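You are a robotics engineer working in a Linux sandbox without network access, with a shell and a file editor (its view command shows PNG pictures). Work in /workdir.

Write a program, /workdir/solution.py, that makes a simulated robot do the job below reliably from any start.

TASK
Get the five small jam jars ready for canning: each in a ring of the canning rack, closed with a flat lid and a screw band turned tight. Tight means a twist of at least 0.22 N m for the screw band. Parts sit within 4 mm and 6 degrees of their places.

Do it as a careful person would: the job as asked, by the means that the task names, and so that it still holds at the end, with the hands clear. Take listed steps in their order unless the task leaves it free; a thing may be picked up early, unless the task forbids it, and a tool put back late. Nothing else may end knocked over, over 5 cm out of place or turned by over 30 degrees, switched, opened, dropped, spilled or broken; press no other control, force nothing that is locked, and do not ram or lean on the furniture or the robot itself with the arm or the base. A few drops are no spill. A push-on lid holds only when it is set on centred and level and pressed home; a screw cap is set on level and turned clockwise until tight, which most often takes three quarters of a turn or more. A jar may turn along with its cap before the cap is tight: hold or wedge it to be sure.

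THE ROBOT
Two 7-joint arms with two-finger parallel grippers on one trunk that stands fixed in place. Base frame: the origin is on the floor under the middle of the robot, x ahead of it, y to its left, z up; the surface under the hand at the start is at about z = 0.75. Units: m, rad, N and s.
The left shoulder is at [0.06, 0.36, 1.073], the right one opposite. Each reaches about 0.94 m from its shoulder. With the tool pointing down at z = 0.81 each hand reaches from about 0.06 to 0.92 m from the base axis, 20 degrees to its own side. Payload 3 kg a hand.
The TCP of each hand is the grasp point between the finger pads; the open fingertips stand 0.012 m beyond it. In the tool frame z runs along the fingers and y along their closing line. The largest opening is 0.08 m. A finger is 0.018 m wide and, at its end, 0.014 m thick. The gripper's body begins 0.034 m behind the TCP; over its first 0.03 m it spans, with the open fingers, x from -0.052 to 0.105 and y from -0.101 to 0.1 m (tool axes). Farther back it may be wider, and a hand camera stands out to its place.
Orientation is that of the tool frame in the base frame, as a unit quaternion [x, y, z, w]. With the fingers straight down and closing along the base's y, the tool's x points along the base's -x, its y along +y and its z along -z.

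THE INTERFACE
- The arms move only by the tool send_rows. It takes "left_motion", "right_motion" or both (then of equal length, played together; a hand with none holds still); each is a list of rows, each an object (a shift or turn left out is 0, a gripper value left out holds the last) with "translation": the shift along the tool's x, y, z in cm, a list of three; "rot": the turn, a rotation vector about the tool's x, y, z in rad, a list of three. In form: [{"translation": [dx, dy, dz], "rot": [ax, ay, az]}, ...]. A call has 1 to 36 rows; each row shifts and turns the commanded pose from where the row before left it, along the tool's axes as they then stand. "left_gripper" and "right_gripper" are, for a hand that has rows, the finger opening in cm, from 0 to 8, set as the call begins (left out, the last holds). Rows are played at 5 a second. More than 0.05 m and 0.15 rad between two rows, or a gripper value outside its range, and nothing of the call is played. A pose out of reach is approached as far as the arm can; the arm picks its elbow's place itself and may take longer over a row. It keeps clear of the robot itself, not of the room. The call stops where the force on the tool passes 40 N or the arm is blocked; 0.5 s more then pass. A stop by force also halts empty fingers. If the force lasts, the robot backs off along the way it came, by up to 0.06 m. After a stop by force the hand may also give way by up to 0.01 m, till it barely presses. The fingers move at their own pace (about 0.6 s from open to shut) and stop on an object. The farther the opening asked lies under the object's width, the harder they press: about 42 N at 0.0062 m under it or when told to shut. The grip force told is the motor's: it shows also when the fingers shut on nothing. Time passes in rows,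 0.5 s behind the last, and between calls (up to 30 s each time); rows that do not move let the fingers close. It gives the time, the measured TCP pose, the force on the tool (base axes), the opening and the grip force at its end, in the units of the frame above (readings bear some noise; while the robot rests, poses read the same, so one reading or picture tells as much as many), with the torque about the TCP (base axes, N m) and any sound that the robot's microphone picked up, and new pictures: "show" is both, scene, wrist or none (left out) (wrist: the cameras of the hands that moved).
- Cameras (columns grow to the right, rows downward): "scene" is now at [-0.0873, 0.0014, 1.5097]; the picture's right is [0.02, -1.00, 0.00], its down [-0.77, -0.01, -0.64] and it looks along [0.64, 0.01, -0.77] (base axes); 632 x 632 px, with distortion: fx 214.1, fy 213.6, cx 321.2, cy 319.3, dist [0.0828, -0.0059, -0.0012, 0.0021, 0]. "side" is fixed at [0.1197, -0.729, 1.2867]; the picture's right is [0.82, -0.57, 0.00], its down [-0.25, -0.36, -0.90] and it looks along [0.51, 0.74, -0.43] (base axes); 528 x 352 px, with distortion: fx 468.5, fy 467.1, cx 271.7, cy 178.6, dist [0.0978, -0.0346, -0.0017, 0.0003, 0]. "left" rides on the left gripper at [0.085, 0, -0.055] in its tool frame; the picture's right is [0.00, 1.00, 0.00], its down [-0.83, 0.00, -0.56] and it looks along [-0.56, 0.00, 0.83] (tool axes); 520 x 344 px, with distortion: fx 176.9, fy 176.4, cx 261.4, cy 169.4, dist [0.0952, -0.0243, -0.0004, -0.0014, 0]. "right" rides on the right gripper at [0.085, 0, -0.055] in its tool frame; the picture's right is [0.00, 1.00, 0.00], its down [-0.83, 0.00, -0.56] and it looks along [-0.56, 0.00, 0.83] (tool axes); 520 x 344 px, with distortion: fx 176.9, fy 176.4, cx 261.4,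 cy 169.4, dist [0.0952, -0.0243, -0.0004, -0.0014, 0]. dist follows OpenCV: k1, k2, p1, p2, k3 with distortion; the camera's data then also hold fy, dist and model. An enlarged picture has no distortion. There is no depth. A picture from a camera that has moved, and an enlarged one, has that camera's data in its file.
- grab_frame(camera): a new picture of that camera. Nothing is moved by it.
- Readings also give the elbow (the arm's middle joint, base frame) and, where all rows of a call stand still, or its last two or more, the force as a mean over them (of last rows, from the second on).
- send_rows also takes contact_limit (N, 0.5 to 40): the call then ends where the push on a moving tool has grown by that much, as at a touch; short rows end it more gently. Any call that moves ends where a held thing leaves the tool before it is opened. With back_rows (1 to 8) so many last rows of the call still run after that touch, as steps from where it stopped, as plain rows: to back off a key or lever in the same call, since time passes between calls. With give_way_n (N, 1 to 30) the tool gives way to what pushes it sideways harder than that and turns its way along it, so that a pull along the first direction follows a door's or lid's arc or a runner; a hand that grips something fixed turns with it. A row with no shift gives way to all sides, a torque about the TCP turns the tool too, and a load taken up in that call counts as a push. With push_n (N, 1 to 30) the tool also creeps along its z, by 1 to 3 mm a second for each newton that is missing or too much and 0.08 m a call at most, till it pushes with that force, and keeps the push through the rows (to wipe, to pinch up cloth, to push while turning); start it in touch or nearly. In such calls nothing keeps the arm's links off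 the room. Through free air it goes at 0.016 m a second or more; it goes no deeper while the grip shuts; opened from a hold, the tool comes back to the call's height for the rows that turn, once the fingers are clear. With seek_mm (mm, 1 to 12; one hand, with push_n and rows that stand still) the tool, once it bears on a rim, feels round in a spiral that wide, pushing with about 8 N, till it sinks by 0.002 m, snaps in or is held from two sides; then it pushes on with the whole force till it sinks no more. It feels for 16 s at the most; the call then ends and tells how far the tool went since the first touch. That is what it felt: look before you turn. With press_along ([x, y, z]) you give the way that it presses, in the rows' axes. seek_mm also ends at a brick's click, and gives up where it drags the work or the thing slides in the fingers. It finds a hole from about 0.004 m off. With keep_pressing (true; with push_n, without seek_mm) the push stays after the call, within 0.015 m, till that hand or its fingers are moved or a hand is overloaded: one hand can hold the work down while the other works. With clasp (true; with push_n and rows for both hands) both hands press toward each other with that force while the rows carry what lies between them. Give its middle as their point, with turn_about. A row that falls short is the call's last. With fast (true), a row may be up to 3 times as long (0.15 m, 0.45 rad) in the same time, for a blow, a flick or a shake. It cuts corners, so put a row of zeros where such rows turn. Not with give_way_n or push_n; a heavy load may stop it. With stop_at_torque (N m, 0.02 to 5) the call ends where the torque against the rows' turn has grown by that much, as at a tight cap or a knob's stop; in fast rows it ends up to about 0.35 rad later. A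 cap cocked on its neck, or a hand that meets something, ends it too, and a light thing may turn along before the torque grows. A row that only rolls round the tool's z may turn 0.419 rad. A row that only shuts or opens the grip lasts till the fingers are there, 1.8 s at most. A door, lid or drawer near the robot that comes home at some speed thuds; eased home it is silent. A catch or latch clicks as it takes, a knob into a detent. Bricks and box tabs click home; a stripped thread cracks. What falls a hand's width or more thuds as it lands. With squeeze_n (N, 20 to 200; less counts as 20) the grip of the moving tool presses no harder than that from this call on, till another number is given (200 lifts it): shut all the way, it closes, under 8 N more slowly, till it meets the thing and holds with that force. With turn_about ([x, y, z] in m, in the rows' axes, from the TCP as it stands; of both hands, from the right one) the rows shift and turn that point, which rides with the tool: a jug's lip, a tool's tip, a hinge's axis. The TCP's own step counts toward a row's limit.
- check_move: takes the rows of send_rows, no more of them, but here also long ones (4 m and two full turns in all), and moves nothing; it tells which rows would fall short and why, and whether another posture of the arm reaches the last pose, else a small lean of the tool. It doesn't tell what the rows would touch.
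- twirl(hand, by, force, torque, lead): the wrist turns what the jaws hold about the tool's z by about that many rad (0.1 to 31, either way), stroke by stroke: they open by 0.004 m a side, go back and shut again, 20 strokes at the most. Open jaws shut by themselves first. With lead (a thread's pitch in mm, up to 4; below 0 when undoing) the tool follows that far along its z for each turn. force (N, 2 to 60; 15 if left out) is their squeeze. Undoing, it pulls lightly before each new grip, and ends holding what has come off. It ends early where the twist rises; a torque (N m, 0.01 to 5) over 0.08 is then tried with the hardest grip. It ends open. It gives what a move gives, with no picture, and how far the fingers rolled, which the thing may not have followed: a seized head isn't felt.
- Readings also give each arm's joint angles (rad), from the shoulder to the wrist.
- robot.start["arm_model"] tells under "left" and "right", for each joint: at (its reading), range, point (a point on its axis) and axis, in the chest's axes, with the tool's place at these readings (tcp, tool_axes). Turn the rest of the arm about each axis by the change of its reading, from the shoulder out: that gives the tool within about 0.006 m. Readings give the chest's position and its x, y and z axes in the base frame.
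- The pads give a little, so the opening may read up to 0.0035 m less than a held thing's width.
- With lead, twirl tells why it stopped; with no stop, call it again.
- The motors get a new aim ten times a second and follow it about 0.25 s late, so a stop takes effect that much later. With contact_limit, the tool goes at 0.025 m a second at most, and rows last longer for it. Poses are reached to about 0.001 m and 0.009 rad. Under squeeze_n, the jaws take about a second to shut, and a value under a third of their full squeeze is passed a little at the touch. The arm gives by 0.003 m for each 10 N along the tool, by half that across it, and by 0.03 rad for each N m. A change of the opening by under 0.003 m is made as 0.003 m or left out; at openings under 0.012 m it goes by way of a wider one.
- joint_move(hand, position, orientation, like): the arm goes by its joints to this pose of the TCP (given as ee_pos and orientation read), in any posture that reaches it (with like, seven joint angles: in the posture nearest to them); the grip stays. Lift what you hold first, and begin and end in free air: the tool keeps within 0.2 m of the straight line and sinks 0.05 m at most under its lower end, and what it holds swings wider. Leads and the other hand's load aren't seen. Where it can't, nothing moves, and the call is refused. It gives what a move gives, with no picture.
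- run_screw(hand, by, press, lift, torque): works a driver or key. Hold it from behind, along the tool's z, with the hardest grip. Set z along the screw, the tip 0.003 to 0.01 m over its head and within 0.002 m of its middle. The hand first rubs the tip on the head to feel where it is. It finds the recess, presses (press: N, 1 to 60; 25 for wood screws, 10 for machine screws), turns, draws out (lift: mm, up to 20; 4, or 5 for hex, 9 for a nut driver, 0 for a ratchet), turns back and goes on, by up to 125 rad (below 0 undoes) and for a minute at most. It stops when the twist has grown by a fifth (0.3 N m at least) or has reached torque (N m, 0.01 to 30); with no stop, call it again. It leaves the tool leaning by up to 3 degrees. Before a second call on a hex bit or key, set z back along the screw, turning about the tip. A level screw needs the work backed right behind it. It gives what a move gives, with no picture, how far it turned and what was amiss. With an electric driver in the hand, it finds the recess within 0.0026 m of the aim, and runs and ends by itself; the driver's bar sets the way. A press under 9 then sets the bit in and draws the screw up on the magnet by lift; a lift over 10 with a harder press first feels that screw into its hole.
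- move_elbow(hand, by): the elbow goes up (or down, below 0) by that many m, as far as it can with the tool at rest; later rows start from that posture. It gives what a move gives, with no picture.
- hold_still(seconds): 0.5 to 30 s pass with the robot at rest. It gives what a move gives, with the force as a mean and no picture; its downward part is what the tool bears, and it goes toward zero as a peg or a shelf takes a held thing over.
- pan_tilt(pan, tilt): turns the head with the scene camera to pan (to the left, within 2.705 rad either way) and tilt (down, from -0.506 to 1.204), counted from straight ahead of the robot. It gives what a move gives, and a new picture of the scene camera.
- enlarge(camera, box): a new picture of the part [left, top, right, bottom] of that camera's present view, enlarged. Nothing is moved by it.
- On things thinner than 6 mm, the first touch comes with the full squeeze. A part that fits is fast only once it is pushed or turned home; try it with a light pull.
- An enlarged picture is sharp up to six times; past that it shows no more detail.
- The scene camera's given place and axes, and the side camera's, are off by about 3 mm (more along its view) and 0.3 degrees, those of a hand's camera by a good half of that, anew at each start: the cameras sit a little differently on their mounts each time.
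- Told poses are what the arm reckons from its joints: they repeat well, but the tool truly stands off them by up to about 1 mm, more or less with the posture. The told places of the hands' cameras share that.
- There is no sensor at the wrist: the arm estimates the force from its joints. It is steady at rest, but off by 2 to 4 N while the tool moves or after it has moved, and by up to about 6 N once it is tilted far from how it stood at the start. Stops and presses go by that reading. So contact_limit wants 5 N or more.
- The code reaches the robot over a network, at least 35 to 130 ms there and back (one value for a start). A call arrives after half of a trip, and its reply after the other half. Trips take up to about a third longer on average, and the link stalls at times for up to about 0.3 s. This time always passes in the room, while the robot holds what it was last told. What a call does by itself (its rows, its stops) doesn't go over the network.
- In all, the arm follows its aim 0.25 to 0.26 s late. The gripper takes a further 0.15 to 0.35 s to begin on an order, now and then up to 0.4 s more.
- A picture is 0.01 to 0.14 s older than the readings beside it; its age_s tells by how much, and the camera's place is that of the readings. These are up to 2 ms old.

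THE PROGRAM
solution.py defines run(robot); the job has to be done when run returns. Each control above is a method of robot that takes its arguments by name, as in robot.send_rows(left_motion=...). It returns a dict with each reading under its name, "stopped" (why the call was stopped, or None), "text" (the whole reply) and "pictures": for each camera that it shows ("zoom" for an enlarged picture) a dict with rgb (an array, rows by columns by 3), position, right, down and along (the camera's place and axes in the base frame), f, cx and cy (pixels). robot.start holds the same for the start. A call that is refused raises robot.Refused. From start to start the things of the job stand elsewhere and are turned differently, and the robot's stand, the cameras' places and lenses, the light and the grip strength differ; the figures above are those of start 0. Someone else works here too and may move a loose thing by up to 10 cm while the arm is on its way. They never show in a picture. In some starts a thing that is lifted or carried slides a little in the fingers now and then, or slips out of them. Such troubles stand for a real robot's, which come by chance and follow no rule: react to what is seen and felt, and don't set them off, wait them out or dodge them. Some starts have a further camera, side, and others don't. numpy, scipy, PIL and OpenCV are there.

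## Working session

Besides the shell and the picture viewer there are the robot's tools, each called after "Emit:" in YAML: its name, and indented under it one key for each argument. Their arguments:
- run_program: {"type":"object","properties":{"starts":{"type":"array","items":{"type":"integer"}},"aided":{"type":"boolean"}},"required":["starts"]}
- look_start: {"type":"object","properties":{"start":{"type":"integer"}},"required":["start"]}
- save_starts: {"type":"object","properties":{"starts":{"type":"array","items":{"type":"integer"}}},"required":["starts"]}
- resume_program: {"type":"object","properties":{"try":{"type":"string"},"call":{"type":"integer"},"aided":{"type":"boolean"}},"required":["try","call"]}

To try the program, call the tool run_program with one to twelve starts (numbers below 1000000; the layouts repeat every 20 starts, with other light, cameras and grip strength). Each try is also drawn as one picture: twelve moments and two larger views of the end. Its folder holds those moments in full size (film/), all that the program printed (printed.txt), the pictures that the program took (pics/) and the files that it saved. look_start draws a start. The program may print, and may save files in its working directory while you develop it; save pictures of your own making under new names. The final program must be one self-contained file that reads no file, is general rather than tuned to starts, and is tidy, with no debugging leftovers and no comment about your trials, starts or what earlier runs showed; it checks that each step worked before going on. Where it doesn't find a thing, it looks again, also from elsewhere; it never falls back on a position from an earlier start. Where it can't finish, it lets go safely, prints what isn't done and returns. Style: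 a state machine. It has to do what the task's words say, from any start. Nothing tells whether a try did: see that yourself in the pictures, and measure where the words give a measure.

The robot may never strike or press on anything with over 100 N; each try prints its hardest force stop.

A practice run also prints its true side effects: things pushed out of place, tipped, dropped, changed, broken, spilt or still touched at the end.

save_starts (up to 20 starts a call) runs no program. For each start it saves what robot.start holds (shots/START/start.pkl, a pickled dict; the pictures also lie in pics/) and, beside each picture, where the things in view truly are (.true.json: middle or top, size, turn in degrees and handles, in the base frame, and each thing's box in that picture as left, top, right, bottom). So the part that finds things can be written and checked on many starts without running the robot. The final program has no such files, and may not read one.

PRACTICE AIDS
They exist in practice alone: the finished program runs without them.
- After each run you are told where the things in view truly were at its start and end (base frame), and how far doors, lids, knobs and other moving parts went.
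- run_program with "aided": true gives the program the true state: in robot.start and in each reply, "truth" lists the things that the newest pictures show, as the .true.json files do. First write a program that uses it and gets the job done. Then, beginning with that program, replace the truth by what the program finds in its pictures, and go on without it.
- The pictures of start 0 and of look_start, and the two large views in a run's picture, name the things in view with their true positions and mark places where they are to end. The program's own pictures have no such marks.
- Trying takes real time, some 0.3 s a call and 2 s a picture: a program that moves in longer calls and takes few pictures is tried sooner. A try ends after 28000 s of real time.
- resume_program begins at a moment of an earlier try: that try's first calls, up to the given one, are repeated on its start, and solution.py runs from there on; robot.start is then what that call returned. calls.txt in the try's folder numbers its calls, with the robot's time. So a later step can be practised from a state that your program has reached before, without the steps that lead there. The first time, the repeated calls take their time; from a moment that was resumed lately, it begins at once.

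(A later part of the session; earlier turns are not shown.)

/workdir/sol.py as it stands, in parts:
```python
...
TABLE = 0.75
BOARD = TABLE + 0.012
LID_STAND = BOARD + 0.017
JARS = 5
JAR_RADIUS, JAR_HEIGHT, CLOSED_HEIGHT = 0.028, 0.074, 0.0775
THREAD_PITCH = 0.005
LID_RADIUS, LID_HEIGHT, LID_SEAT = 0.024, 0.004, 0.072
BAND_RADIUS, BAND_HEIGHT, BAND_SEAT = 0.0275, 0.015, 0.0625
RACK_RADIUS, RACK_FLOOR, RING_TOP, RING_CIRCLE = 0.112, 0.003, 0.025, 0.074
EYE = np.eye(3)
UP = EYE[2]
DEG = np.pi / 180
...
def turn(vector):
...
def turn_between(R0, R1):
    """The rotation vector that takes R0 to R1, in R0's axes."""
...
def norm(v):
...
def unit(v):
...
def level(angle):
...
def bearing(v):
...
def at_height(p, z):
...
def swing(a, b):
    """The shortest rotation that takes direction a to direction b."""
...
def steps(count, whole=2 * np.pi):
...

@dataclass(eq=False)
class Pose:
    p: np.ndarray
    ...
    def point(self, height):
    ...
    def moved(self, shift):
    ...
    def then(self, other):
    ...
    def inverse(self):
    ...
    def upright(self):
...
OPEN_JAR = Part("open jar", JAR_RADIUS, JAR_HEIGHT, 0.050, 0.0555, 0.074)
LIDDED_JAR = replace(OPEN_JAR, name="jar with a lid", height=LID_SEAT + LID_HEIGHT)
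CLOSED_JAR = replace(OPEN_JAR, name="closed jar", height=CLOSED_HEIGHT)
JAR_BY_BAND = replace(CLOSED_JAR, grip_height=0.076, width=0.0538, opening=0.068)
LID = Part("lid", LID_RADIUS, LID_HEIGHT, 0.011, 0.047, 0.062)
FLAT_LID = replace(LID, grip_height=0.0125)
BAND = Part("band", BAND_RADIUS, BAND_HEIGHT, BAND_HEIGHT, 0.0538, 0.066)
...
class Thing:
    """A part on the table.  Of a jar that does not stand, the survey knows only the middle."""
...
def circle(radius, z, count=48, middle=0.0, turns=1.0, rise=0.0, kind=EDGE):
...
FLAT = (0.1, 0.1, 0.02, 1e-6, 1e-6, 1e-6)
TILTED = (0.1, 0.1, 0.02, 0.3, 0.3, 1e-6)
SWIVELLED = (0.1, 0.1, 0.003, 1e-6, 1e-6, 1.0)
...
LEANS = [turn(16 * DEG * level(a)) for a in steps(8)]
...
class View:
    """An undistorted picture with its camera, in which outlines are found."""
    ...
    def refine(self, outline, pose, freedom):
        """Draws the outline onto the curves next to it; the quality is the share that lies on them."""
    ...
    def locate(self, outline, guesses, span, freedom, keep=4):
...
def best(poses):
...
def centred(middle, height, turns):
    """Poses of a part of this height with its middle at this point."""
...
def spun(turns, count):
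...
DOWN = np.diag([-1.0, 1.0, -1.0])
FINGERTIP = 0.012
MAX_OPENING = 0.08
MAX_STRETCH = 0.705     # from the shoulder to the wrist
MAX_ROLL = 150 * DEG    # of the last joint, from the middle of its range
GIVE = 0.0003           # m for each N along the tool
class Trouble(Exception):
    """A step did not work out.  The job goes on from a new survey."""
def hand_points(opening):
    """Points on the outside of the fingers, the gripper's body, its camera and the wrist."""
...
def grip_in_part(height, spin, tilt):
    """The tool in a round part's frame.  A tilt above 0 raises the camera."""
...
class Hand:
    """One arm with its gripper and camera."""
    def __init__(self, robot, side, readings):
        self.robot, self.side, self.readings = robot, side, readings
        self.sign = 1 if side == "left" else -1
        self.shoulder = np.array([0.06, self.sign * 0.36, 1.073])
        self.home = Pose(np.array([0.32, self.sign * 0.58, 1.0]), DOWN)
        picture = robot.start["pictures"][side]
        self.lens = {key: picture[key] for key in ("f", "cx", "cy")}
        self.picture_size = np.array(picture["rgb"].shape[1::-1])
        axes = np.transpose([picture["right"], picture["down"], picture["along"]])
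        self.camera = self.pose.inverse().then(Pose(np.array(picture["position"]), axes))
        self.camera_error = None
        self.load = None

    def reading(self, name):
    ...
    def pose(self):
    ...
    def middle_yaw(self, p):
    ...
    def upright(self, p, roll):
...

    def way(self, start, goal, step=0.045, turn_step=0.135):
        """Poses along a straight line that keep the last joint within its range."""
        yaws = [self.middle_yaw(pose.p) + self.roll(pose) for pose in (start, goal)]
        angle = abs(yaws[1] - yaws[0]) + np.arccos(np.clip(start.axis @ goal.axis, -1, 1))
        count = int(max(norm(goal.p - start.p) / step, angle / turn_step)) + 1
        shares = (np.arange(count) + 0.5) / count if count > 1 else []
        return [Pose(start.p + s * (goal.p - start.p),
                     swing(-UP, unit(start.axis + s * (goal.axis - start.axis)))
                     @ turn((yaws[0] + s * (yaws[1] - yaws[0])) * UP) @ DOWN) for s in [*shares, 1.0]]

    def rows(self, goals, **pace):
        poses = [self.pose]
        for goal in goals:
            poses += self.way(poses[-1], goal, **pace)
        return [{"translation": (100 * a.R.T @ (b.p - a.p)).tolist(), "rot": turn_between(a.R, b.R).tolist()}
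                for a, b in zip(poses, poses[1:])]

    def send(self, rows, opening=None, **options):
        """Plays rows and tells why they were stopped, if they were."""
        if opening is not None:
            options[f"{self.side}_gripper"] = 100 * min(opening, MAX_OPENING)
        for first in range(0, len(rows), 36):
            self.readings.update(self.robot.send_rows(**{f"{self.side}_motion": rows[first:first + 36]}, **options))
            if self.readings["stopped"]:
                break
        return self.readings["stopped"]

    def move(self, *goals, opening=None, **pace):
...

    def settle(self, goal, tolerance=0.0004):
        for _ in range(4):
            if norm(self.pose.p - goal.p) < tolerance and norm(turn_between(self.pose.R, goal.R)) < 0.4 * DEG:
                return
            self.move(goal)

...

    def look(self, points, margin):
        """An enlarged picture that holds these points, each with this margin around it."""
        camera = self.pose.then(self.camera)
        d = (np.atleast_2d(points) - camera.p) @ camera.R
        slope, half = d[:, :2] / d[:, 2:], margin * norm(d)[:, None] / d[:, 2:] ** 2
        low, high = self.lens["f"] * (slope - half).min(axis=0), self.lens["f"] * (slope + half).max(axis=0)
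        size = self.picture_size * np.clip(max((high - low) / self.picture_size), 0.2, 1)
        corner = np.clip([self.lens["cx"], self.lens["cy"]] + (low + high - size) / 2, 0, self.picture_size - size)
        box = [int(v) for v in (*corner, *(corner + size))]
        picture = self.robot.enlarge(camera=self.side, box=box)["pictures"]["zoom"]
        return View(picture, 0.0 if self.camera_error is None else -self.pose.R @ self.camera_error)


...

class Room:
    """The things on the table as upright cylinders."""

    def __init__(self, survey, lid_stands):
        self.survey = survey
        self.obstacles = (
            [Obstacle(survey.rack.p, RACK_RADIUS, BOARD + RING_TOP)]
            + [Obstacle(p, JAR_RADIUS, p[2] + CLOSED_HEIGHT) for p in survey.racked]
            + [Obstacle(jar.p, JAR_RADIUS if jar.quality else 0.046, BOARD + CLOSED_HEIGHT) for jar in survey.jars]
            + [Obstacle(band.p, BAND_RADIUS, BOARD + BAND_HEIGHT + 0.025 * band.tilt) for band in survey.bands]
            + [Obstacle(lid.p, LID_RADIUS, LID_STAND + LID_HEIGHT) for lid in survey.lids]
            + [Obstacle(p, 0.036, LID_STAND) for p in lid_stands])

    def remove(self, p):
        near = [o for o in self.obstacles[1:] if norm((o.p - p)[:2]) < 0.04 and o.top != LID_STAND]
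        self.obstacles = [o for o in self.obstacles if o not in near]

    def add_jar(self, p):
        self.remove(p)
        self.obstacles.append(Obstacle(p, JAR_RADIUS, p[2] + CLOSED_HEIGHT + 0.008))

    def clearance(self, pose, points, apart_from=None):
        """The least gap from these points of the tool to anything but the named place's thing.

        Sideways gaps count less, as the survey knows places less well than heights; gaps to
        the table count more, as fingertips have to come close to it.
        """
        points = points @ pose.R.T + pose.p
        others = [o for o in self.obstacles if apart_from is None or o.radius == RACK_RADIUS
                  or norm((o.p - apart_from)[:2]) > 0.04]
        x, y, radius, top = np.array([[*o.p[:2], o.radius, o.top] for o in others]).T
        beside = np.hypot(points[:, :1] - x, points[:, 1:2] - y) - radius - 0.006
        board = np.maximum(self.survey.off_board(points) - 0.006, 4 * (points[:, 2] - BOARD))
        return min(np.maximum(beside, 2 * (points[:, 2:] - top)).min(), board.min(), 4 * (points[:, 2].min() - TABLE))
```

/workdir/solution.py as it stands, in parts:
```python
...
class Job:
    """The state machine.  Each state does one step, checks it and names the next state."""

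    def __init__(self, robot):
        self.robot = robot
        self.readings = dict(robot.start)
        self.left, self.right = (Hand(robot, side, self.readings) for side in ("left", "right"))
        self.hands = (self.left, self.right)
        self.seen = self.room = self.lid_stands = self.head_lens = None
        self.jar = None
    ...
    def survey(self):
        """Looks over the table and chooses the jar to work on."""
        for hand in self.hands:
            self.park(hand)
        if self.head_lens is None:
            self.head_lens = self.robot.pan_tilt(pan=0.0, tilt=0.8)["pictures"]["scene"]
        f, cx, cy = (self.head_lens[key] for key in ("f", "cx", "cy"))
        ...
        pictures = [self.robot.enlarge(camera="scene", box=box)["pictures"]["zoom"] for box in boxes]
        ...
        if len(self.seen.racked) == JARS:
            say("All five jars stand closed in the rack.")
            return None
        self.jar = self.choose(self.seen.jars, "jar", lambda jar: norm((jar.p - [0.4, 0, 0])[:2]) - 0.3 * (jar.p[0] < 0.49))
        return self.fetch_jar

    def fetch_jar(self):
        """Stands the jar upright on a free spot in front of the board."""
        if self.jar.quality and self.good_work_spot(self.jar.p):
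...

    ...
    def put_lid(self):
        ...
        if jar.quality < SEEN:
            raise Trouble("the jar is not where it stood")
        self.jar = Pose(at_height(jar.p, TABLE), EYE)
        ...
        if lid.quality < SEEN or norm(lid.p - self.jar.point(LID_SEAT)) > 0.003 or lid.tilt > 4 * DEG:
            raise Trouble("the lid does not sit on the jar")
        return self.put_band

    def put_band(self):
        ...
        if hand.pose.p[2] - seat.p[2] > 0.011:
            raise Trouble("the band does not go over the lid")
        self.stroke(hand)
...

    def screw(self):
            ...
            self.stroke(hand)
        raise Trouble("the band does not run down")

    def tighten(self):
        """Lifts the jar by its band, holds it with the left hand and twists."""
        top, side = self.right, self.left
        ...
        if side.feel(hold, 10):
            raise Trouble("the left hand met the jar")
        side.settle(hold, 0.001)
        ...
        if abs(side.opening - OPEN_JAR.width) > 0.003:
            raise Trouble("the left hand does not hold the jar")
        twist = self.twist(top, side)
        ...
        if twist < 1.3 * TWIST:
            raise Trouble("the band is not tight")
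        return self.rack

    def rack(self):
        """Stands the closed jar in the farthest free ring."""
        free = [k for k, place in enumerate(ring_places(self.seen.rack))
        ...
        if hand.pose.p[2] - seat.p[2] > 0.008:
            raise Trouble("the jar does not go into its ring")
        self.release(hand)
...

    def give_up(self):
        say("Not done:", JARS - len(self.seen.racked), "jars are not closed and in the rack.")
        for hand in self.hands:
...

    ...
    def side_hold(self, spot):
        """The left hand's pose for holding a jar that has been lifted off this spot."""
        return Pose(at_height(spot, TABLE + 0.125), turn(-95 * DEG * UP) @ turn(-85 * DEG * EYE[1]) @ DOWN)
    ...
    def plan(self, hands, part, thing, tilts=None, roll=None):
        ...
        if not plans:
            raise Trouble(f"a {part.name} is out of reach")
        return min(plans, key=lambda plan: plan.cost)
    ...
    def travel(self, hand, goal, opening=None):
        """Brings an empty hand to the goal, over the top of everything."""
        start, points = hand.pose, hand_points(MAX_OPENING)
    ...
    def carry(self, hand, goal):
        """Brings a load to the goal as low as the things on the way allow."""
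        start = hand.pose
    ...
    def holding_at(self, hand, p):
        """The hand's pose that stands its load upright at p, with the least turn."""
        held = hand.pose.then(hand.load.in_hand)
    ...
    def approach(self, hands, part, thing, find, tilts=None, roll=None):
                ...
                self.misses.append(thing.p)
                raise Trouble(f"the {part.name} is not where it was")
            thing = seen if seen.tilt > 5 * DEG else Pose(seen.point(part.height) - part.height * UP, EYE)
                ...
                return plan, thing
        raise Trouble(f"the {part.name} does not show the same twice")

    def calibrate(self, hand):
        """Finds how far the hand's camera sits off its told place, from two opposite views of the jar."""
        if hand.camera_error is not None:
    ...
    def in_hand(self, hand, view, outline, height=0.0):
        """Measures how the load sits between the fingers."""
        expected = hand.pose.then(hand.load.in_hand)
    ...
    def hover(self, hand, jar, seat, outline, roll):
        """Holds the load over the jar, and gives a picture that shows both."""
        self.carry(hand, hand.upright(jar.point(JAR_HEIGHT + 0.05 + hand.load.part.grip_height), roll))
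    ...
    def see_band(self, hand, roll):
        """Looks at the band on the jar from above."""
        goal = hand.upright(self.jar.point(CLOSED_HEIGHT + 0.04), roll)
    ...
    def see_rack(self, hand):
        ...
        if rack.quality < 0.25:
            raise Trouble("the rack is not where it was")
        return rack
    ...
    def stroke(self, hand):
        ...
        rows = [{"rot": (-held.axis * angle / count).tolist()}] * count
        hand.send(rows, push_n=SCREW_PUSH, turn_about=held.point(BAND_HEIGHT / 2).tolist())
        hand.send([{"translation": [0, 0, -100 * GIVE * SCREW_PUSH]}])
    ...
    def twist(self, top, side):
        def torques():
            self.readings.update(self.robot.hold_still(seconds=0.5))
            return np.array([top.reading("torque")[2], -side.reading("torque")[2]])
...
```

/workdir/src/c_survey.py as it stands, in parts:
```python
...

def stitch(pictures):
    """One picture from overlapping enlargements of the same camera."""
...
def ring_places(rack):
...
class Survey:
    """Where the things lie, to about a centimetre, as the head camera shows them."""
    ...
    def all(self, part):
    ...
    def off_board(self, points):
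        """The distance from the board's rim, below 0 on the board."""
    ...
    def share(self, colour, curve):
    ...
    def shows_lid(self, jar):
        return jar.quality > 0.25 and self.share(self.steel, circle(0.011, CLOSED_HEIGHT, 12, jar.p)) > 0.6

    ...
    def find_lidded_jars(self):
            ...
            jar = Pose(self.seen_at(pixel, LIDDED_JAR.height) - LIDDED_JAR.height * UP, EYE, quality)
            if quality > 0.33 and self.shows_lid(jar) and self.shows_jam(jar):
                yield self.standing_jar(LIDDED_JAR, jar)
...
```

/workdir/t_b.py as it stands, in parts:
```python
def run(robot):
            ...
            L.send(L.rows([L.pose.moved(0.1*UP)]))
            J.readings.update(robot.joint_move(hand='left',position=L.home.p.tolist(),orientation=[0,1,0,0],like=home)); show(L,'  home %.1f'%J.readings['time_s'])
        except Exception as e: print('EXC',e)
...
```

```bash
cd /workdir; python - <<'E'
c=open('src/c_survey.py').read()
c=c.replace("self.share(self.steel, circle(0.011, CLOSED_HEIGHT, 12, jar.p)) > 0.6","self.share(self.steel, circle(0.016, CLOSED_HEIGHT, 16, jar.p)) > 0.75")
c=c.replace("quality > 0.33 and self.shows_lid","quality > 0.36 and self.shows_lid")
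open('src/c_survey.py','w').write(c)
E
cat > src/d_close.py <<'E'


# ---------------------------------------------------------------- close looks with a hand camera

SEEN = 0.33   # the least quality of a fit that counts as found
SURE = 0.55   # a fit this good ends the search for other explanations
ON_SIDE = [turn(a * UP) @ turn(np.pi / 2 * EYE[1]) for a in steps(36)]
TIPS = [EYE] + [turn(8 * DEG * level(a)) for a in steps(4)]


def on_floors(p, floors, turns=(EYE,)):
    return [Pose(at_height(p, z), R) for z in floors for R in turns]


def first_sure(view, span, *attempts):
    """Tries one (outline, guesses, freedom) after the other, until a fit is sure."""
    fits = []
    for outline, guesses, freedom in attempts:
        fits.append(view.locate(outline, guesses, span, freedom, keep=8))
        if fits[-1].quality >= SURE:
            break
    return best(fits)


def find_lid(view, lid):
    return view.locate(lid_top, on_floors(lid.middle, (LID_STAND, BOARD, TABLE)), 0.035, TILTED)


def find_band(view, band):
    leaning = centred(at_height(band.middle, TABLE + 0.015), BAND_HEIGHT, LEANS)
    return first_sure(view, 0.03, (band_top, on_floors(band.middle, (BOARD, TABLE)), TILTED), (band_top, leaning, TILTED))


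def find_jar(view, jar):
    top, side, spins = {OPEN_JAR: (jar_mouth, jar_side, 6), LIDDED_JAR: (lidded_top, jar_side, 1),
                        CLOSED_JAR: (closed_top, closed_side, 1)}[jar.part]
    leaning = centred(at_height(jar.middle, TABLE + 0.043), JAR_HEIGHT, spun(LEANS, min(spins, 4)))
    lying = centred(at_height(jar.middle, TABLE + JAR_RADIUS), JAR_HEIGHT, spun(ON_SIDE, min(spins, 4)))
    return first_sure(view, 0.03, (top, on_floors(jar.middle, (BOARD, TABLE), spun([EYE], spins)), TILTED),
                      (top, leaning, TILTED), (side, lying, SWIVELLED))


FINDERS = {OPEN_JAR: find_jar, LIDDED_JAR: find_jar, CLOSED_JAR: find_jar, LID: find_lid, BAND: find_band}


def with_thread_start(view, jar):
    """The fit with the thread's ends in their places, which makes its height exact."""
    screwed = (Pose(jar.point(THREAD_PITCH * a / (2 * np.pi)), jar.R @ turn(a * UP)) for a in steps(18) - np.pi)
    return best(view.refine(jar_mouth, pose, FLAT) for pose in screwed)


def find_standing_jar(view, jar, span=0.015):
    if jar.part == OPEN_JAR:
        return with_thread_start(view, view.locate(jar_mouth, [Pose(jar.pose.p, R) for R in spun([EYE], 8)], span, FLAT))
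    return view.locate(lidded_top if jar.part == LIDDED_JAR else closed_top, [Pose(jar.pose.p, EYE)], span, FLAT)


def find_near(view, outline, guess, span=0.008, rises=(0.0,)):
    """A part that is about where it is expected, but may have shifted or tipped."""
    return view.locate(outline, [Pose(guess.p + z * UP, R @ guess.R) for z in rises for R in TIPS], span, TILTED)
E
python - <<'E'
e=open('/workdir/src/e_hand.py').read()
e=e.replace("MAX_ROLL = 150 * DEG ","MAX_ROLL = 135 * DEG ")
e=e.replace('''        self.camera_error = None
        self.load = None
''','''        self.camera_error = self.home_joints = self.load = None
''')
i=e.index('    def way('); j=e.index('    def rows(')
e=e[:i]+'''    def way(self, start, goal, step=0.045, turn_step=0.135):
        """Poses along a straight line.  A tool that points down turns the way that its last joint allows."""
        shift, whole = goal.p - start.p, turn_between(start.R, goal.R)
        steep = max(start.axis[2], goal.axis[2]) > -0.7
        yaws = [self.middle_yaw(pose.p) + self.roll(pose) for pose in (start, goal)]
        angle = norm(whole) if steep else abs(yaws[1] - yaws[0]) + np.arccos(np.clip(start.axis @ goal.axis, -1, 1))

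        def turned(share):
            if steep:
                return start.R @ turn(share * whole)
            axis = unit(start.axis + share * (goal.axis - start.axis))
            return swing(-UP, axis) @ turn((yaws[0] + share * (yaws[1] - yaws[0])) * UP) @ DOWN

        count = int(max(norm(shift) / step, angle / turn_step)) + 1
        shares = (np.arange(count) + 0.5) / count if count > 1 else []
        return [Pose(start.p + share * shift, turned(share)) for share in [*shares, 1.0]]

'''+e[j:]
i=e.index('    def settle('); j=e.index('    def look(')
e=e[:i]+'''    def settle(self, goal, tolerance=0.0007):
        for _ in range(3):
            if norm(self.pose.p - goal.p) < tolerance and norm(turn_between(self.pose.R, goal.R)) < 0.6 * DEG:
                return
            self.move(goal)

    def feel(self, goal, slack, force=7, step=0.004):
        """Goes to the goal slowly and gives the way that is left.  A touch farther off than the slack is tried again."""
        for _ in range(3):
            before = self.pose.p
            stopped = self.send(self.rows([goal], step=step), contact_limit=force)
            if not stopped or norm(self.pose.p - goal.p) < slack or norm(self.pose.p - before) < 0.002:
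                break
        return norm(self.pose.p - goal.p)

    def spin(self, angle, step=0.4):
        """Turns the tool about its own axis, counter-clockwise from above."""
        count = int(abs(angle) / step) + 1
        self.send([{"rot": [0, 0, -angle / count]}] * count)

    def grip(self, opening):
        self.send([{}], opening)

    def holds(self, part):
        return abs(self.opening - part.width) < 0.0035

    def straighten(self):
        """Brings the parked arm back into the posture that it first had there."""
        joints = self.reading("joint angles")
        if self.home_joints is None:
            self.home_joints = joints
        elif abs(np.subtract(joints, self.home_joints)).max() > 0.3:
            self.readings.update(self.robot.joint_move(hand=self.side, position=self.home.p.tolist(), like=self.home_joints,
                                                       orientation=Rotation.from_matrix(self.home.R).as_quat().tolist()))

'''+e[j:]
i=e.index('@dataclass(eq=False)\nclass Obstacle')
e=e[:i]+'''class Room:
    """The things on the table as upright cylinders."""

    def __init__(self, survey, lid_stands, apart_from=None):
        self.survey = survey
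        cylinders = [(*survey.rack.p[:2], RACK_RADIUS, BOARD + RING_TOP)]
        cylinders += [(*p[:2], JAR_RADIUS, p[2] + CLOSED_HEIGHT) for p in survey.racked]
        cylinders += [(*p[:2], 0.036, LID_STAND) for p in lid_stands
                      if apart_from is None or norm((p - apart_from.middle)[:2]) > 0.03]
        for thing in survey.things:
            if thing is not apart_from:
                part = thing.part
                top = thing.pose.p[2] + part.height + part.radius * np.sin(thing.pose.tilt)
                cylinders.append((*thing.middle[:2], *((part.radius, top) if thing.stands else (0.046, TABLE + 0.085))))
        self.x, self.y, self.radius, self.top = np.transpose(cylinders)

    def clearance(self, pose, points):
        """The least gap from these points of the tool to anything.

        Sideways gaps count less, as the survey knows places less well than heights; gaps to
        the table count more, as fingertips have to come close to it.
        """
        points = points @ pose.R.T + pose.p
        beside = np.hypot(points[:, :1] - self.x, points[:, 1:2] - self.y) - self.radius - 0.006
        board = np.maximum(self.survey.off_board(points) - 0.006, 4 * (points[:, 2] - BOARD))
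        return min(np.maximum(beside, 2 * (points[:, 2:] - self.top)).min(), board.min(), 4 * (points[:, 2].min() - TABLE))
'''
open('/workdir/src/e_hand.py','w').write(e)
E
cat > src/f_job.py <<'E'


# ---------------------------------------------------------------- the job

@dataclass(eq=False)
class Load:
    thing: Thing
    grip: Part
    in_hand: Pose

    def points(self):
        rims = np.vstack([circle(self.grip.radius, z, 12)[:, :3] for z in (0, self.grip.height)])
        return rims @ self.in_hand.R.T + self.in_hand.p


@dataclass(eq=False)
class Plan:
    hand: Hand
    grip: Part
    pose: Pose
    tilt: float
    cost: float


LOOK_BACK = 0.07        # from a part's top back along the tool to the TCP, when looking at it
OVER_ALL = 0.865        # an empty hand travels with all of it above this
GRIP_TILTS = np.array([0, 8, -8, 16, -16, 24, -24, 32]) * DEG
RIGHTING_TILTS = np.array([60, 65, 70]) * DEG
SCREW_PUSH = 10
TWIST = 0.33            # aimed at; the task asks for 0.22
MAX_TROUBLES = 25


class Job:
    """The state machine.  Each state does one step, checks it and names the next state."""

    def __init__(self, robot):
        self.robot = robot
        self.readings = dict(robot.start)
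        self.left, self.right = (Hand(robot, side, self.readings) for side in ("left", "right"))
        self.hands = (self.left, self.right)
        self.seen = self.lid_stands = self.head_lens = self.jar = None
        self.misses = []

    def run(self):
        state, troubles = self.survey, 0
        while state is not None:
            try:
                state = state()
            except (Trouble, self.robot.Refused) as trouble:
                print("Trouble:", trouble)
                troubles += 1
                self.let_go()
                state = self.survey if troubles < MAX_TROUBLES else self.give_up

    # ------------------------------------------------------------ states

    def survey(self):
        """Looks over the table and chooses the jar to work on: one that is begun comes first."""
        for hand in self.hands:
            self.park(hand)
        if self.head_lens is None:
            self.head_lens = self.robot.pan_tilt(pan=0.0, tilt=0.8)["pictures"]["scene"]
        f, cx, cy = (self.head_lens[key] for key in ("f", "cx", "cy"))
        boxes = [[int(v) for v in (cx + f * u, cy - f * 0.27, cx + f * (u + 0.6), cy + f * 0.33)] for u in (-0.8, -0.3, 0.2)]
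        pictures = [self.robot.enlarge(camera="scene", box=box)["pictures"]["zoom"] for box in boxes]
        self.seen = Survey(View(stitch(pictures)), self.seen and self.seen.rack)
        if self.lid_stands is None:
            self.lid_stands = [lid.pose.p for lid in self.seen.all(LID)]
        if len(self.seen.racked) == JARS:
            print("All five jars stand closed in the rack.")
            return None
        part = next((part for part in (CLOSED_JAR, LIDDED_JAR) if self.seen.all(part)), OPEN_JAR)
        self.jar = self.choose(part, lambda p: norm((p - [0.4, 0, 0])[:2]) - 0.3 * (p[0] < 0.49))
        return self.fetch_jar

    def fetch_jar(self):
        """Stands the jar upright on a free spot in front of the board."""
        if not (self.jar.stands and self.good_work_spot(self.jar.pose.p)):
            plan = self.approach(self.hands if self.jar.stands else [self.left], self.jar)
            self.take(plan, self.jar)
            self.set_down(plan.hand, self.work_spot())
        self.calibrate(self.right)
        return {OPEN_JAR: self.put_lid, LIDDED_JAR: self.check_lid, CLOSED_JAR: self.screw}[self.jar.part]

    def put_lid(self):
        lid = self.choose(LID, lambda p: -p[1])
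        self.take(self.approach([self.right], lid), lid)
        return self.seat_lid

    def seat_lid(self):
        hand = self.right
        view = self.hover(hand, lid_top, hand.roll(hand.pose))
        self.note_jar(view.locate(jar_mouth, [Pose(self.jar.pose.p, R) for R in spun([EYE], 8)], 0.015, FLAT))
        seat = self.holding_at(hand, self.jar.pose.point(LID_SEAT))
        hand.move(seat.moved(0.006 * UP), step=0.02)
        hand.settle(seat.moved(0.006 * UP))
        hand.move(seat.moved(0.001 * UP), step=0.002)
        self.release(hand)
        self.jar.part = LIDDED_JAR
        return self.check_lid

    def check_lid(self):
        hand = self.right
        roll = hand.roll(hand.pose)
        self.travel(hand, hand.upright(self.jar.pose.point(JAR_HEIGHT + 0.05), roll), LID.opening)
        view = hand.look(self.jar.pose.point(JAR_HEIGHT), 0.05)
        lid = find_near(view, lid_top, self.jar.pose.moved(LID_SEAT * UP), 0.015)
        if lid.quality < SEEN or lid.tilt > 4 * DEG:
            raise Trouble("the lid does not sit on the jar")
        return self.put_band

    def put_band(self):
        hand = self.right
        band = self.choose(BAND, lambda p: p[0] - 0.3 * p[1])
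        plan = self.approach([hand], band)
        self.take(plan, band)
        if plan.tilt:
            self.set_down(hand, self.free_spot())
            return self.put_band
        view = self.hover(hand, band_top, MAX_ROLL)
        self.note_jar(find_near(view, lid_top, self.jar.pose.moved(LID_SEAT * UP), 0.015))
        seat = self.holding_at(hand, self.jar.pose.point(BAND_SEAT))
        above = seat.moved((LID_SEAT + LID_HEIGHT + 0.003 - BAND_SEAT) * UP)
        hand.move(above, step=0.02)
        hand.settle(above)
        if hand.feel(seat, 0.01, 6, 0.002) > 0.0115:
            raise Trouble("the band does not go over the lid")
        self.jar.part = CLOSED_JAR
        self.stroke(hand, 2 * MAX_ROLL)
        return self.screw

    def screw(self):
        """Runs the band down until it sinks no more and takes the jar along."""
        hand = self.right
        for _ in range(5):
            band = self.see_band(hand, MAX_ROLL)
            angle = max(0, band.p[2] - TABLE - BAND_SEAT) * 2 * np.pi / THREAD_PITCH + 60 * DEG
            self.close_on(hand, BAND, Thing(BAND, band), hand.upright(band.point(BAND.grip_height), MAX_ROLL))
            self.stroke(hand, min(angle, 2 * MAX_ROLL))
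            if angle < 2 * MAX_ROLL:
                return self.tighten
        raise Trouble("the band does not run down")

    def tighten(self):
        """Lifts the jar by its band, holds it with the left hand and twists."""
        top, side = self.right, self.left
        roll = 125 * DEG - top.middle_yaw(self.jar.pose.p)
        self.see_band(top, roll)
        spot = self.jar.pose.p
        hold = self.side_hold(spot)
        ready = Pose(hold.point(-0.07), hold.R)
        self.travel(side, ready, MAX_OPENING)
        self.close_on(top, JAR_BY_BAND, self.jar, top.upright(self.jar.pose.point(JAR_BY_BAND.grip_height), roll))
        self.seen.things.remove(self.jar)
        top.move(top.pose.moved((hold.p[2] - 0.027 - TABLE) * UP), step=0.025)
        self.check_hold(top)
        side.move(Pose(hold.point(-0.045), hold.R))
        if side.feel(hold, 0.003, 10, 0.005) > 0.003:
            raise Trouble("the left hand met the jar")
        tight = self.twist(top, side)
        side.move(ready)
        self.set_down(top, spot)
        if not tight:
            raise Trouble("the band is not tight")
        return self.rack

    def rack(self):
        """Stands the closed jar in the farthest free ring."""
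        free = [p for p in ring_places(self.seen.rack) if all(norm(p - taken) > 0.03 for taken in self.seen.racked)]
        goal = max(free, key=lambda p: p[0])
        into = self.plan(self.hands, JAR_BY_BAND, Pose(goal, EYE), self.room(self.jar))
        hand = into.hand
        self.calibrate(hand)
        place = min(ring_places(self.see_rack(hand)), key=lambda p: norm(p - goal))
        self.take(self.approach([hand], self.jar, JAR_BY_BAND, [into.tilt], hand.roll(into.pose)), self.jar)
        into = self.plan([hand], JAR_BY_BAND, Pose(place, EYE), self.room(), [into.tilt], hand.roll(into.pose))
        self.carry(hand, into.pose.moved((RING_TOP + 0.008) * UP))
        self.measure_load(hand, hand.look([hand.pose.p, place], 0.045), closed_top)
        seat = self.holding_at(hand, place)
        hand.move(seat.moved((RING_TOP + 0.001) * UP))
        hand.settle(seat.moved((RING_TOP + 0.001) * UP))
        if hand.feel(seat.moved(-0.004 * UP), 0.008) > 0.012:
            raise Trouble("the jar does not go into its ring")
        self.release(hand)
        hand.move(Pose(hand.pose.point(-0.04), hand.pose.R))
        return self.survey

    def give_up(self):
        print("Not done:", JARS - len(self.seen.racked), "of the jars are not closed and in the rack.")
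        for hand in self.hands:
            self.park(hand)

    # ------------------------------------------------------------ choosing

    def room(self, apart_from=None):
        return Room(self.seen, self.lid_stands, apart_from)

    def choose(self, part, cost):
        """The cheapest thing of this kind; one at a place where a step has failed comes later."""
        things = self.seen.all(part)
        if not things:
            raise Trouble(f"no {part.name} is in sight")
        return min(things, key=lambda t: cost(t.middle) + sum(norm((t.middle - p)[:2]) < 0.04 for p in self.misses))

    def side_hold(self, spot):
        """The left hand's pose for holding a jar that has been lifted off this spot."""
        return Pose(at_height(spot, TABLE + 0.118), turn(-95 * DEG * UP) @ turn(-85 * DEG * EYE[1]) @ DOWN)

    def work_room(self, spot):
        hold, points, room = self.side_hold(spot), hand_points(MAX_OPENING), self.room(self.jar)
        return min(room.clearance(Pose(spot, EYE), circle(0.06, 0.03, 16)[:, :3]),
                   *(room.clearance(Pose(hold.point(back), hold.R), points) for back in (0, -0.035, -0.07)))

    def good_work_spot(self, p):
        return 0.36 < p[0] < 0.45 and -0.17 < p[1] < 0.1 and self.work_room(at_height(p, TABLE)) > 0.005

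    def work_spot(self):
        spots = [np.array([x, y, TABLE]) for x in (0.41, 0.38) for y in (-0.05, 0.0, -0.1, 0.05, -0.14)]
        return max(spots, key=lambda spot: min(self.work_room(spot), 0.015))

    def free_spot(self):
        spots = [np.array([x, y, TABLE]) for x in (0.43, 0.37) for y in (-0.22, -0.3, -0.14, -0.38)]
        room = self.room()
        return max(spots, key=lambda spot: min(room.clearance(Pose(spot, EYE), circle(0.11, 0.02, 24)[:, :3]), 0.02))

    def plan(self, hands, grip, pose, room, tilts=None, roll=None):
        """The best way for one of these hands to hold a part in this pose."""
        lying = pose.tilt > 45 * DEG
        if tilts is None:
            tilts = RIGHTING_TILTS if lying else GRIP_TILTS
        base, points = Pose(pose.p, swing(UP, pose.axis)), hand_points(grip.opening)
        plans = []
        for hand, tilt, spin in itertools.product(hands, tilts, steps(72 if lying else 36)):
            tool = base.then(grip_in_part(grip.grip_height, spin, tilt))
            stretch = max(hand.stretch(tool), hand.stretch(tool.moved(0.06 * UP)))
            if tool.axis[2] > -0.72 or stretch > MAX_STRETCH or abs(hand.roll(tool)) > MAX_ROLL:
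                continue
            gap = min(room.clearance(Pose(tool.point(back), tool.R), points) for back in (0, -0.03))
            usual = hand.sign * 45 * DEG if roll is None else roll
            cost = (max(0, 0.012 - gap) * 150 + max(0, 0.003 - gap) * 600 + max(0, stretch - 0.68) * 12
                    + 0.4 * bool(tilt) + abs(tilt) + 0.1 * abs(hand.roll(tool) - usual) + 0.5 * stretch)
            plans.append(Plan(hand, grip, tool, tilt, cost))
        if not plans:
            self.misses.append(pose.p)
            raise Trouble(f"a {grip.name} is out of reach")
        return min(plans, key=lambda plan: plan.cost)

    # ------------------------------------------------------------ moving

    def travel(self, hand, goal, opening=None):
        """Brings an empty hand to the goal, over the top of everything."""
        start, points = hand.pose, hand_points(MAX_OPENING)
        ends = [pose.moved(max(0, OVER_ALL - pose.p[2] - (points @ pose.R[2]).min()) * UP) for pose in (start, goal)]
        if norm((goal.p - start.p)[:2]) < 0.03 and norm(turn_between(start.R, goal.R)) < 0.3:
            ends = []
        hand.move(*(end for end, pose in zip(ends, (start, goal)) if end.p[2] > pose.p[2] + 0.002), goal, opening=opening)

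    def park(self, hand):
        if norm(hand.pose.p - hand.home.p) > 0.02:
            self.travel(hand, hand.home)
            hand.straighten()

    def make_way_for(self, hand):
        self.park(self.right if hand is self.left else self.left)

    def carry(self, hand, goal):
        """Brings a load to the goal as low as the things on the way allow."""
        start, room = hand.pose, self.room()
        points = np.vstack([hand_points(hand.opening), hand.load.points()])
        enough = np.clip(min(room.clearance(pose, points) for pose in (start, goal)) - 0.001, 0.005, 0.012)
        lane = [None] + [np.array([0.42, y, 0]) for y in (start.p[1], goal.p[1])]
        for rise, via in itertools.product(np.arange(0, 0.16, 0.015), lane):
            z = max(start.p[2], goal.p[2]) + rise
            stops = [Pose(at_height(pose.p, z), pose.R) for pose in (start, goal)]
            if via is not None:
                straight = hand.way(*stops)
                stops.insert(1, Pose(at_height(via, z), straight[len(straight) // 2].R))
            poses = [pose for a, b in zip(stops, stops[1:]) for pose in hand.way(a, b, step=0.02)]
            if all(room.clearance(pose, points) > enough and hand.stretch(pose) < MAX_STRETCH + 0.008 for pose in poses):
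                break
        hand.move(*stops, goal, step=0.03)
        self.check_hold(hand)

    def holding_at(self, hand, p):
        """The hand's pose that stands its load upright at p, with the least turn."""
        held = hand.pose.then(hand.load.in_hand)
        return Pose(p, held.upright().R).then(hand.load.in_hand.inverse())

    # ------------------------------------------------------------ looking

    def approach(self, hands, thing, grip=None, tilts=None, roll=None):
        """Goes over the thing and looks, until it shows where the hand is about to take it."""
        part, room = thing.part, self.room(thing)
        plan = self.plan(hands, grip or part, thing.pose, room, tilts, roll)
        hand = plan.hand
        self.make_way_for(hand)
        for _ in range(4):
            back = LOOK_BACK + max(0.0, part.height - plan.grip.grip_height)
            self.travel(hand, Pose(plan.pose.point(-back), plan.pose.R), plan.grip.opening)
            seen = FINDERS[part](hand.look([thing.pose.p, thing.pose.point(part.height)], 0.06), thing)
            if seen.quality < SEEN:
                self.misses.append(thing.middle)
                raise Trouble(f"the {part.name} is not where it was")
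            thing.pose = seen if seen.tilt > 5 * DEG else self.on_its_floor(part, seen)
            if part == LID:
                grip = LID if thing.pose.p[2] > BOARD + 0.008 else FLAT_LID
            before, plan = plan, self.plan([hand], grip or part, thing.pose, room, tilts, hand.roll(plan.pose))
            if norm(plan.pose.p - before.pose.p) < 0.015 and norm(turn_between(plan.pose.R, before.pose.R)) < 12 * DEG:
                return plan
        raise Trouble(f"the {part.name} does not show the same twice")

    def on_its_floor(self, part, seen):
        """An upright part's pose, with the height of what it stands on where that is plain."""
        p = seen.point(part.height) - part.height * UP
        over = 0.009 if part == CLOSED_JAR else 0.003
        return Pose(next((at_height(p, z) for z in (LID_STAND, BOARD, TABLE) if -0.003 < p[2] - z < over), p), EYE)

    def note_jar(self, seen):
        if seen.quality < SEEN:
            raise Trouble("the jar is not where it stood")
        self.jar.pose = Pose(at_height(seen.p, TABLE), EYE)

    def calibrate(self, hand):
        """Finds how far the hand's camera sits off its told place, from two opposite views of the jar."""
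        self.make_way_for(hand)
        if hand.camera_error is not None:
            return
        seen = []
        for roll in (-90 * DEG * hand.sign, 90 * DEG * hand.sign):
            self.travel(hand, hand.upright(self.jar.pose.point(JAR_HEIGHT + 0.05), roll))
            jar = find_standing_jar(hand.look(self.jar.pose.point(JAR_HEIGHT), 0.05), self.jar, 0.02)
            self.note_jar(jar)
            seen.append((jar.p, hand.pose.R))
        (p0, R0), (p1, R1) = seen
        if norm(p0 - p1) > 0.014:
            raise Trouble("the jar has moved between two looks")
        self.jar.pose = Pose(at_height((p0 + p1) / 2, TABLE), EYE)
        hand.camera_error = (R0.T @ (p0 - self.jar.pose.p) + R1.T @ (p1 - self.jar.pose.p)) / 2

    def measure_load(self, hand, view, outline):
        """Measures how the load sits between the fingers."""
        seen = find_near(view, outline, hand.pose.then(hand.load.in_hand), rises=(0.0, -0.004))
        if seen.quality < SEEN:
            raise Trouble(f"the {hand.load.grip.name} has moved in the fingers")
        hand.load.in_hand = hand.pose.inverse().then(seen)

    def hover(self, hand, outline, roll):
        """Holds the load over the jar, and gives a picture that shows both."""
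        top = self.jar.pose.point(JAR_HEIGHT)
        self.carry(hand, hand.upright(top + (0.05 + hand.load.grip.grip_height) * UP, roll))
        view = hand.look([hand.pose.point(0.005), top], 0.036)
        self.measure_load(hand, view, outline)
        return view

    def see_band(self, hand, roll):
        """Looks at the band on the jar from above."""
        goal = hand.upright(self.jar.pose.point(CLOSED_HEIGHT + 0.035), roll)
        if norm(hand.pose.p - goal.p) < 0.06:
            hand.move(Pose(goal.p, hand.pose.R), opening=BAND.opening)
            hand.spin(roll - hand.roll(hand.pose))
        self.travel(hand, goal, BAND.opening)
        view = hand.look(self.jar.pose.point(JAR_HEIGHT), 0.05)
        band = find_near(view, band_top, self.jar.pose.moved(BAND_SEAT * UP), 0.015, (0.0, 0.005))
        self.note_jar(Pose(band.point(BAND_HEIGHT / 2), EYE, band.quality))
        return band

    def see_rack(self, hand):
        middle = self.seen.rack.p
        R = turn(bearing(middle - hand.shoulder) * UP) @ DOWN
        camera = Pose(np.zeros(3), R).then(hand.camera)
        self.travel(hand, Pose(middle - camera.p - 0.27 * unit(camera.axis - 0.25 * UP), R), MAX_OPENING)
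        guesses = [Pose(middle, turn(a * DEG * UP) @ self.seen.rack.R) for a in (-2, 0, 2)]
        rack = hand.look(middle, 0.135).locate(rack_plate, guesses, 0.02, SWIVELLED)
        if rack.quality < 0.25:
            raise Trouble("the rack is not where it was")
        return rack

    # ------------------------------------------------------------ taking and putting

    def close_on(self, hand, grip, thing, tool):
        """Comes down along the tool and shuts the fingers on the thing."""
        above = Pose(tool.point(-FINGERTIP - 0.01 - max(0.0, grip.height - grip.grip_height)), tool.R)
        hand.move(above, opening=grip.opening, step=0.03)
        hand.settle(above, 0.0015)
        if hand.feel(tool, 0.003, step=0.005) > 0.003:
            self.misses.append(thing.middle)
            raise Trouble(f"the fingers met something at the {grip.name}")
        hand.settle(tool, 0.001)
        hand.grip(0)
        if not hand.holds(grip):
            self.misses.append(thing.middle)
            raise Trouble(f"the fingers did not shut on the {grip.name}")
        hand.load = Load(thing, grip, hand.pose.inverse().then(thing.pose))
        hand.load.in_hand.p[1] = 0.0

    def take(self, plan, thing):
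        hand = plan.hand
        self.close_on(hand, plan.grip, thing, plan.pose)
        self.seen.things.remove(thing)
        hand.move(hand.pose.moved(0.025 * UP), step=0.015)
        self.check_hold(hand)

    def check_hold(self, hand):
        if not hand.holds(hand.load.grip):
            raise Trouble(f"the {hand.load.grip.name} has slipped out")

    def set_down(self, hand, spot):
        """Stands the load on this spot of the table.  A jar held from the side is turned upright on the way."""
        load = hand.load
        tilt = np.arctan2(load.in_hand.axis[0], -load.in_hand.axis[2])
        if tilt > 45 * DEG:
            self.carry(hand, Pose(spot + 0.1 * UP, DOWN))
            R = turn(90 * DEG * UP) @ turn(tilt * EYE[1]) @ DOWN
            goal = Pose(spot, Pose(spot, R @ load.in_hand.R).upright().R).then(load.in_hand.inverse())
            hand.move(Pose(hand.pose.p, goal.R), goal.moved(0.012 * UP), step=0.025)
        else:
            R = self.plan([hand], load.grip, Pose(spot, EYE), self.room(), [tilt], hand.roll(hand.pose)).pose.R
            goal = Pose(spot, Pose(spot, R @ load.in_hand.R).upright().R).then(load.in_hand.inverse())
            self.carry(hand, goal.moved(0.012 * UP))
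        hand.feel(goal.moved(-0.006 * UP), 0.009, 6, 0.003)
        self.check_hold(hand)
        self.release(hand)
        load.thing.pose, load.thing.stands = Pose(spot, EYE), True
        self.seen.things.append(load.thing)
        hand.move(Pose(hand.pose.point(-0.05), hand.pose.R))

    def release(self, hand):
        hand.grip(hand.load.grip.opening)
        hand.load = None

    def let_go(self):
        for hand in self.hands:
            if hand.load is not None and hand.opening > 0.02:
                hand.feel(hand.pose.moved(-0.15 * UP), 0)
            hand.load = None
            hand.grip(MAX_OPENING)
            hand.send(hand.rows([Pose(hand.pose.point(-0.05), hand.pose.R)]))

    # ------------------------------------------------------------ screwing

    def stroke(self, hand, angle):
        """Turns the held band clockwise about its own axis, pressing it on, and lets go."""
        held, count = hand.load.in_hand, int(angle / 0.135) + 1
        rows = [{"rot": (-held.axis * angle / count).tolist()}] * count
        hand.send(rows, push_n=SCREW_PUSH, turn_about=held.point(BAND_HEIGHT / 2).tolist())
        hand.send([{"translation": [0, 0, -100 * GIVE * SCREW_PUSH]}])
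        self.release(hand)

    def twist(self, top, side):
        """Turns the band in small steps against the other hand, until that hand bears the twist."""
        def torque():
            self.readings.update(self.robot.hold_still(seconds=0.5))
            return -side.reading("torque")[2]

        start = top.pose
        for _ in range(4):
            free = torque()
            side.grip(0)
            if not side.holds(OPEN_JAR):
                raise Trouble("the left hand does not hold the jar")
            for _ in range(22):
                top.spin(-2.5 * DEG)
                loaded = torque()
                if loaded - free > TWIST:
                    break
            self.check_hold(top)
            side.grip(MAX_OPENING)
            if loaded - max(free, torque()) > 0.9 * TWIST:
                return True
            top.move(start)
        return False


def run(robot):
    Job(robot).run()
E
cat > dev.py <<'E'


# ---- development only
import pickle as _pk, time as _time, traceback as _tb
np.set_printoptions(precision=1, suppress=True, linewidth=220)
_D = dict(truth=None, n=0, pic=-1, fits=[], t=0)
def _mm(v): return np.array2string(np.array(v) * 1000, precision=1, separator=',').replace(' ', '')
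class _Spy:
    def __init__(s, robot): s._r = robot; s.start = robot.start; s.Refused = robot.Refused
    def __getattr__(s, name):
        def call(**kw):
            _D['n'] += 1
            r = getattr(s._r, name)(**kw)
            if r.get('truth'): _D['truth'] = r['truth']
            if 'time_s' in r: _D['t'] = r['time_s']
            if name == 'enlarge': _D['pic'] += 1
            snd = [l[:90] for l in r['text'].split('\n') if 'sound' in l.lower() or 'heard' in l.lower() or 'out of reach' in l]
            if name == 'hold_still': print(f"    #{_D['n']} still Tl{r['left_torque'][2]} Tr{r['right_torque'][2]} Fr{r['right_contact_force']} w{r['right_gripper_width']*1000:.1f} g{r['right_gripper_force']}", *snd)
            if name == 'joint_move': print(f"    #{_D['n']} joint_move {kw['hand']}", *snd)
            if name == 'send_rows':
                for h in ('left', 'right'):
                    if h + '_motion' in kw:
                        o = ' '.join(f"{k.split('_')[-1] if 'gripper' in k else k}={v:.1f}" for k, v in kw.items() if not k.endswith('motion') and k != 'turn_about')
                        st = (r['stopped'] or '').replace('the force on the tool changed by as much as was asked', 'TOUCH').replace("; the commanded pose now lies on the row's line", '')
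                        print(f"    #{_D['n']} t{r['time_s']:.0f} {h[0]} n{len(kw[h+'_motion'])} {o} p{_mm(r[h+'_ee_pos'])} F{r[h+'_contact_force']} w{r[h+'_gripper_width']*1000:.1f} q7 {r[h+'_joint angles'][6]:.2f}", st, *snd)
            return r
        return call
def _wrap_state(name):
    f = getattr(Job, name)
    def g(self):
        print(f"== {name} #{_D['n']} t{_D['t']:.0f}"); return f(self)
    setattr(Job, name, g)
for _n in ('survey', 'fetch_jar', 'put_lid', 'seat_lid', 'check_lid', 'put_band', 'screw', 'tighten', 'rack', 'give_up', 'let_go', 'search', 'recover'):
    if hasattr(Job, _n): _wrap_state(_n)
_loc = View.locate
_names = {id(lidded_top): ('lidded', 'lid', 0.074), id(closed_top): ('closed', 'band', 0.070)}
def _locate(self, outline, guesses, span, freedom, keep=4):
    r = _loc(self, outline, guesses, span, freedom, keep)
    if self.rgb.shape[1] < 1000:
        nm = outline.__name__; key = nm.split('_')[0]; h = {'jar': 0.037, 'lid': 0.002, 'band': 0.0075, 'rack': 0.012, 'closed': 0.037}.get(key, 0); e = ''
        if key == 'closed': key = 'jar'
        if id(outline) in _names: nm, key, h = _names[id(outline)]
        tt = [t for t in _D['truth'] or [] if key in t['name']]
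        if tt:
            t = min(tt, key=lambda t: norm(r.point(h) - t['centre'])); e = f"err {_mm(r.point(h) - t['centre'])} truetilt {t['tilt']}"
        print(f"  fit pic{_D['pic']} {nm} q{r.quality:.2f} p{_mm(r.p)} tilt{r.axis[:2] / DEG} {e}")
        _D['fits'].append(dict(pic=_D['pic'], eye=self.eye, name=nm, guess=(guesses[0].p, guesses[0].R), res=(r.p, r.R, r.quality), truth=_D['truth']))
    return r
View.locate = _locate
_sv = Survey.__init__
def _survey(self, *a, **k):
    _sv(self, *a, **k)
    print(f"  survey pic{_D['pic']} rack{_mm(self.rack.p[:2])} q{self.rack.quality:.2f} racked{len(self.racked)}", *(f"{n}:" + ' '.join(f"({x.pose.p[0]*100:.0f},{x.pose.p[1]*100:.0f} q{x.pose.quality*100:.0f})" for x in self.all(p)) for n, p in (('C', CLOSED_JAR), ('L', LIDDED_JAR), ('O', OPEN_JAR), ('B', BAND), ('l', LID)) if self.all(p)))
    _D['fits'].append(dict(pic=_D['pic'], name='survey', truth=_D['truth']))
Survey.__init__ = _survey
_plan = Job.plan
def _plan2(self, hands, part, *a, **k):
    p = _plan(self, hands, part, *a, **k); print(f"  plan {part.name} {p.hand.side} tilt{p.tilt/DEG:.0f} roll{p.hand.roll(p.pose)/DEG:.0f} cost{p.cost:.2f} stretch{p.hand.stretch(p.pose):.3f}"); return p
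Job.plan = _plan2
_ih = Job.measure_load
def _ih2(self, hand, *a, **k):
    b = hand.load.in_hand; _ih(self, hand, *a, **k); c = hand.load.in_hand
    print(f"  inhand {hand.load.grip.name} p{_mm(c.p)} was{_mm(b.p)} tilt{(c.axis - b.axis) / DEG}")
Job.measure_load = _ih2
_cal = Job.calibrate
def _cal2(self, hand):
    new = hand.camera_error is None; _cal(self, hand)
    if new: print('  calib', hand.side, _mm(hand.camera_error))
Job.calibrate = _cal2
MAX_TROUBLES = 5
def run(robot):
    t0 = _time.time()
    try: Job(_Spy(robot)).run()
    except Exception: print(_tb.format_exc())
    _pk.dump(_D['fits'], open('fits.pkl', 'wb'))
    print('end', _D['n'], _D['t'], round(_time.time() - t0)); print('\n' * 4000)
E
./build.sh dev.py; python -c "import solution"; python -m pyflakes sol.py 2>&1 | head; python ts1.py | cut -c1-200 | sed -n '5p;11p'
```

```text
python3.13: No module named pyflakes
46 4.1s r1[3/48] open j5[7/66 6/60 7/65 5/43 5/0t] band5[5/43t 2/70 3/45 2/70 1/49] lid5[2/78 2/75 2/79 2/70 2/70] 0
[('closed jar', array([ 0.406, -0.149,  0.75 ]), np.float64(0.43)), ('open jar', array([0.507, 0.261, 0.762]), np.float64(0.63)), ('open jar', array([0.629, 0.381, 0.762]), np.float64(0.65)), ('open j
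```

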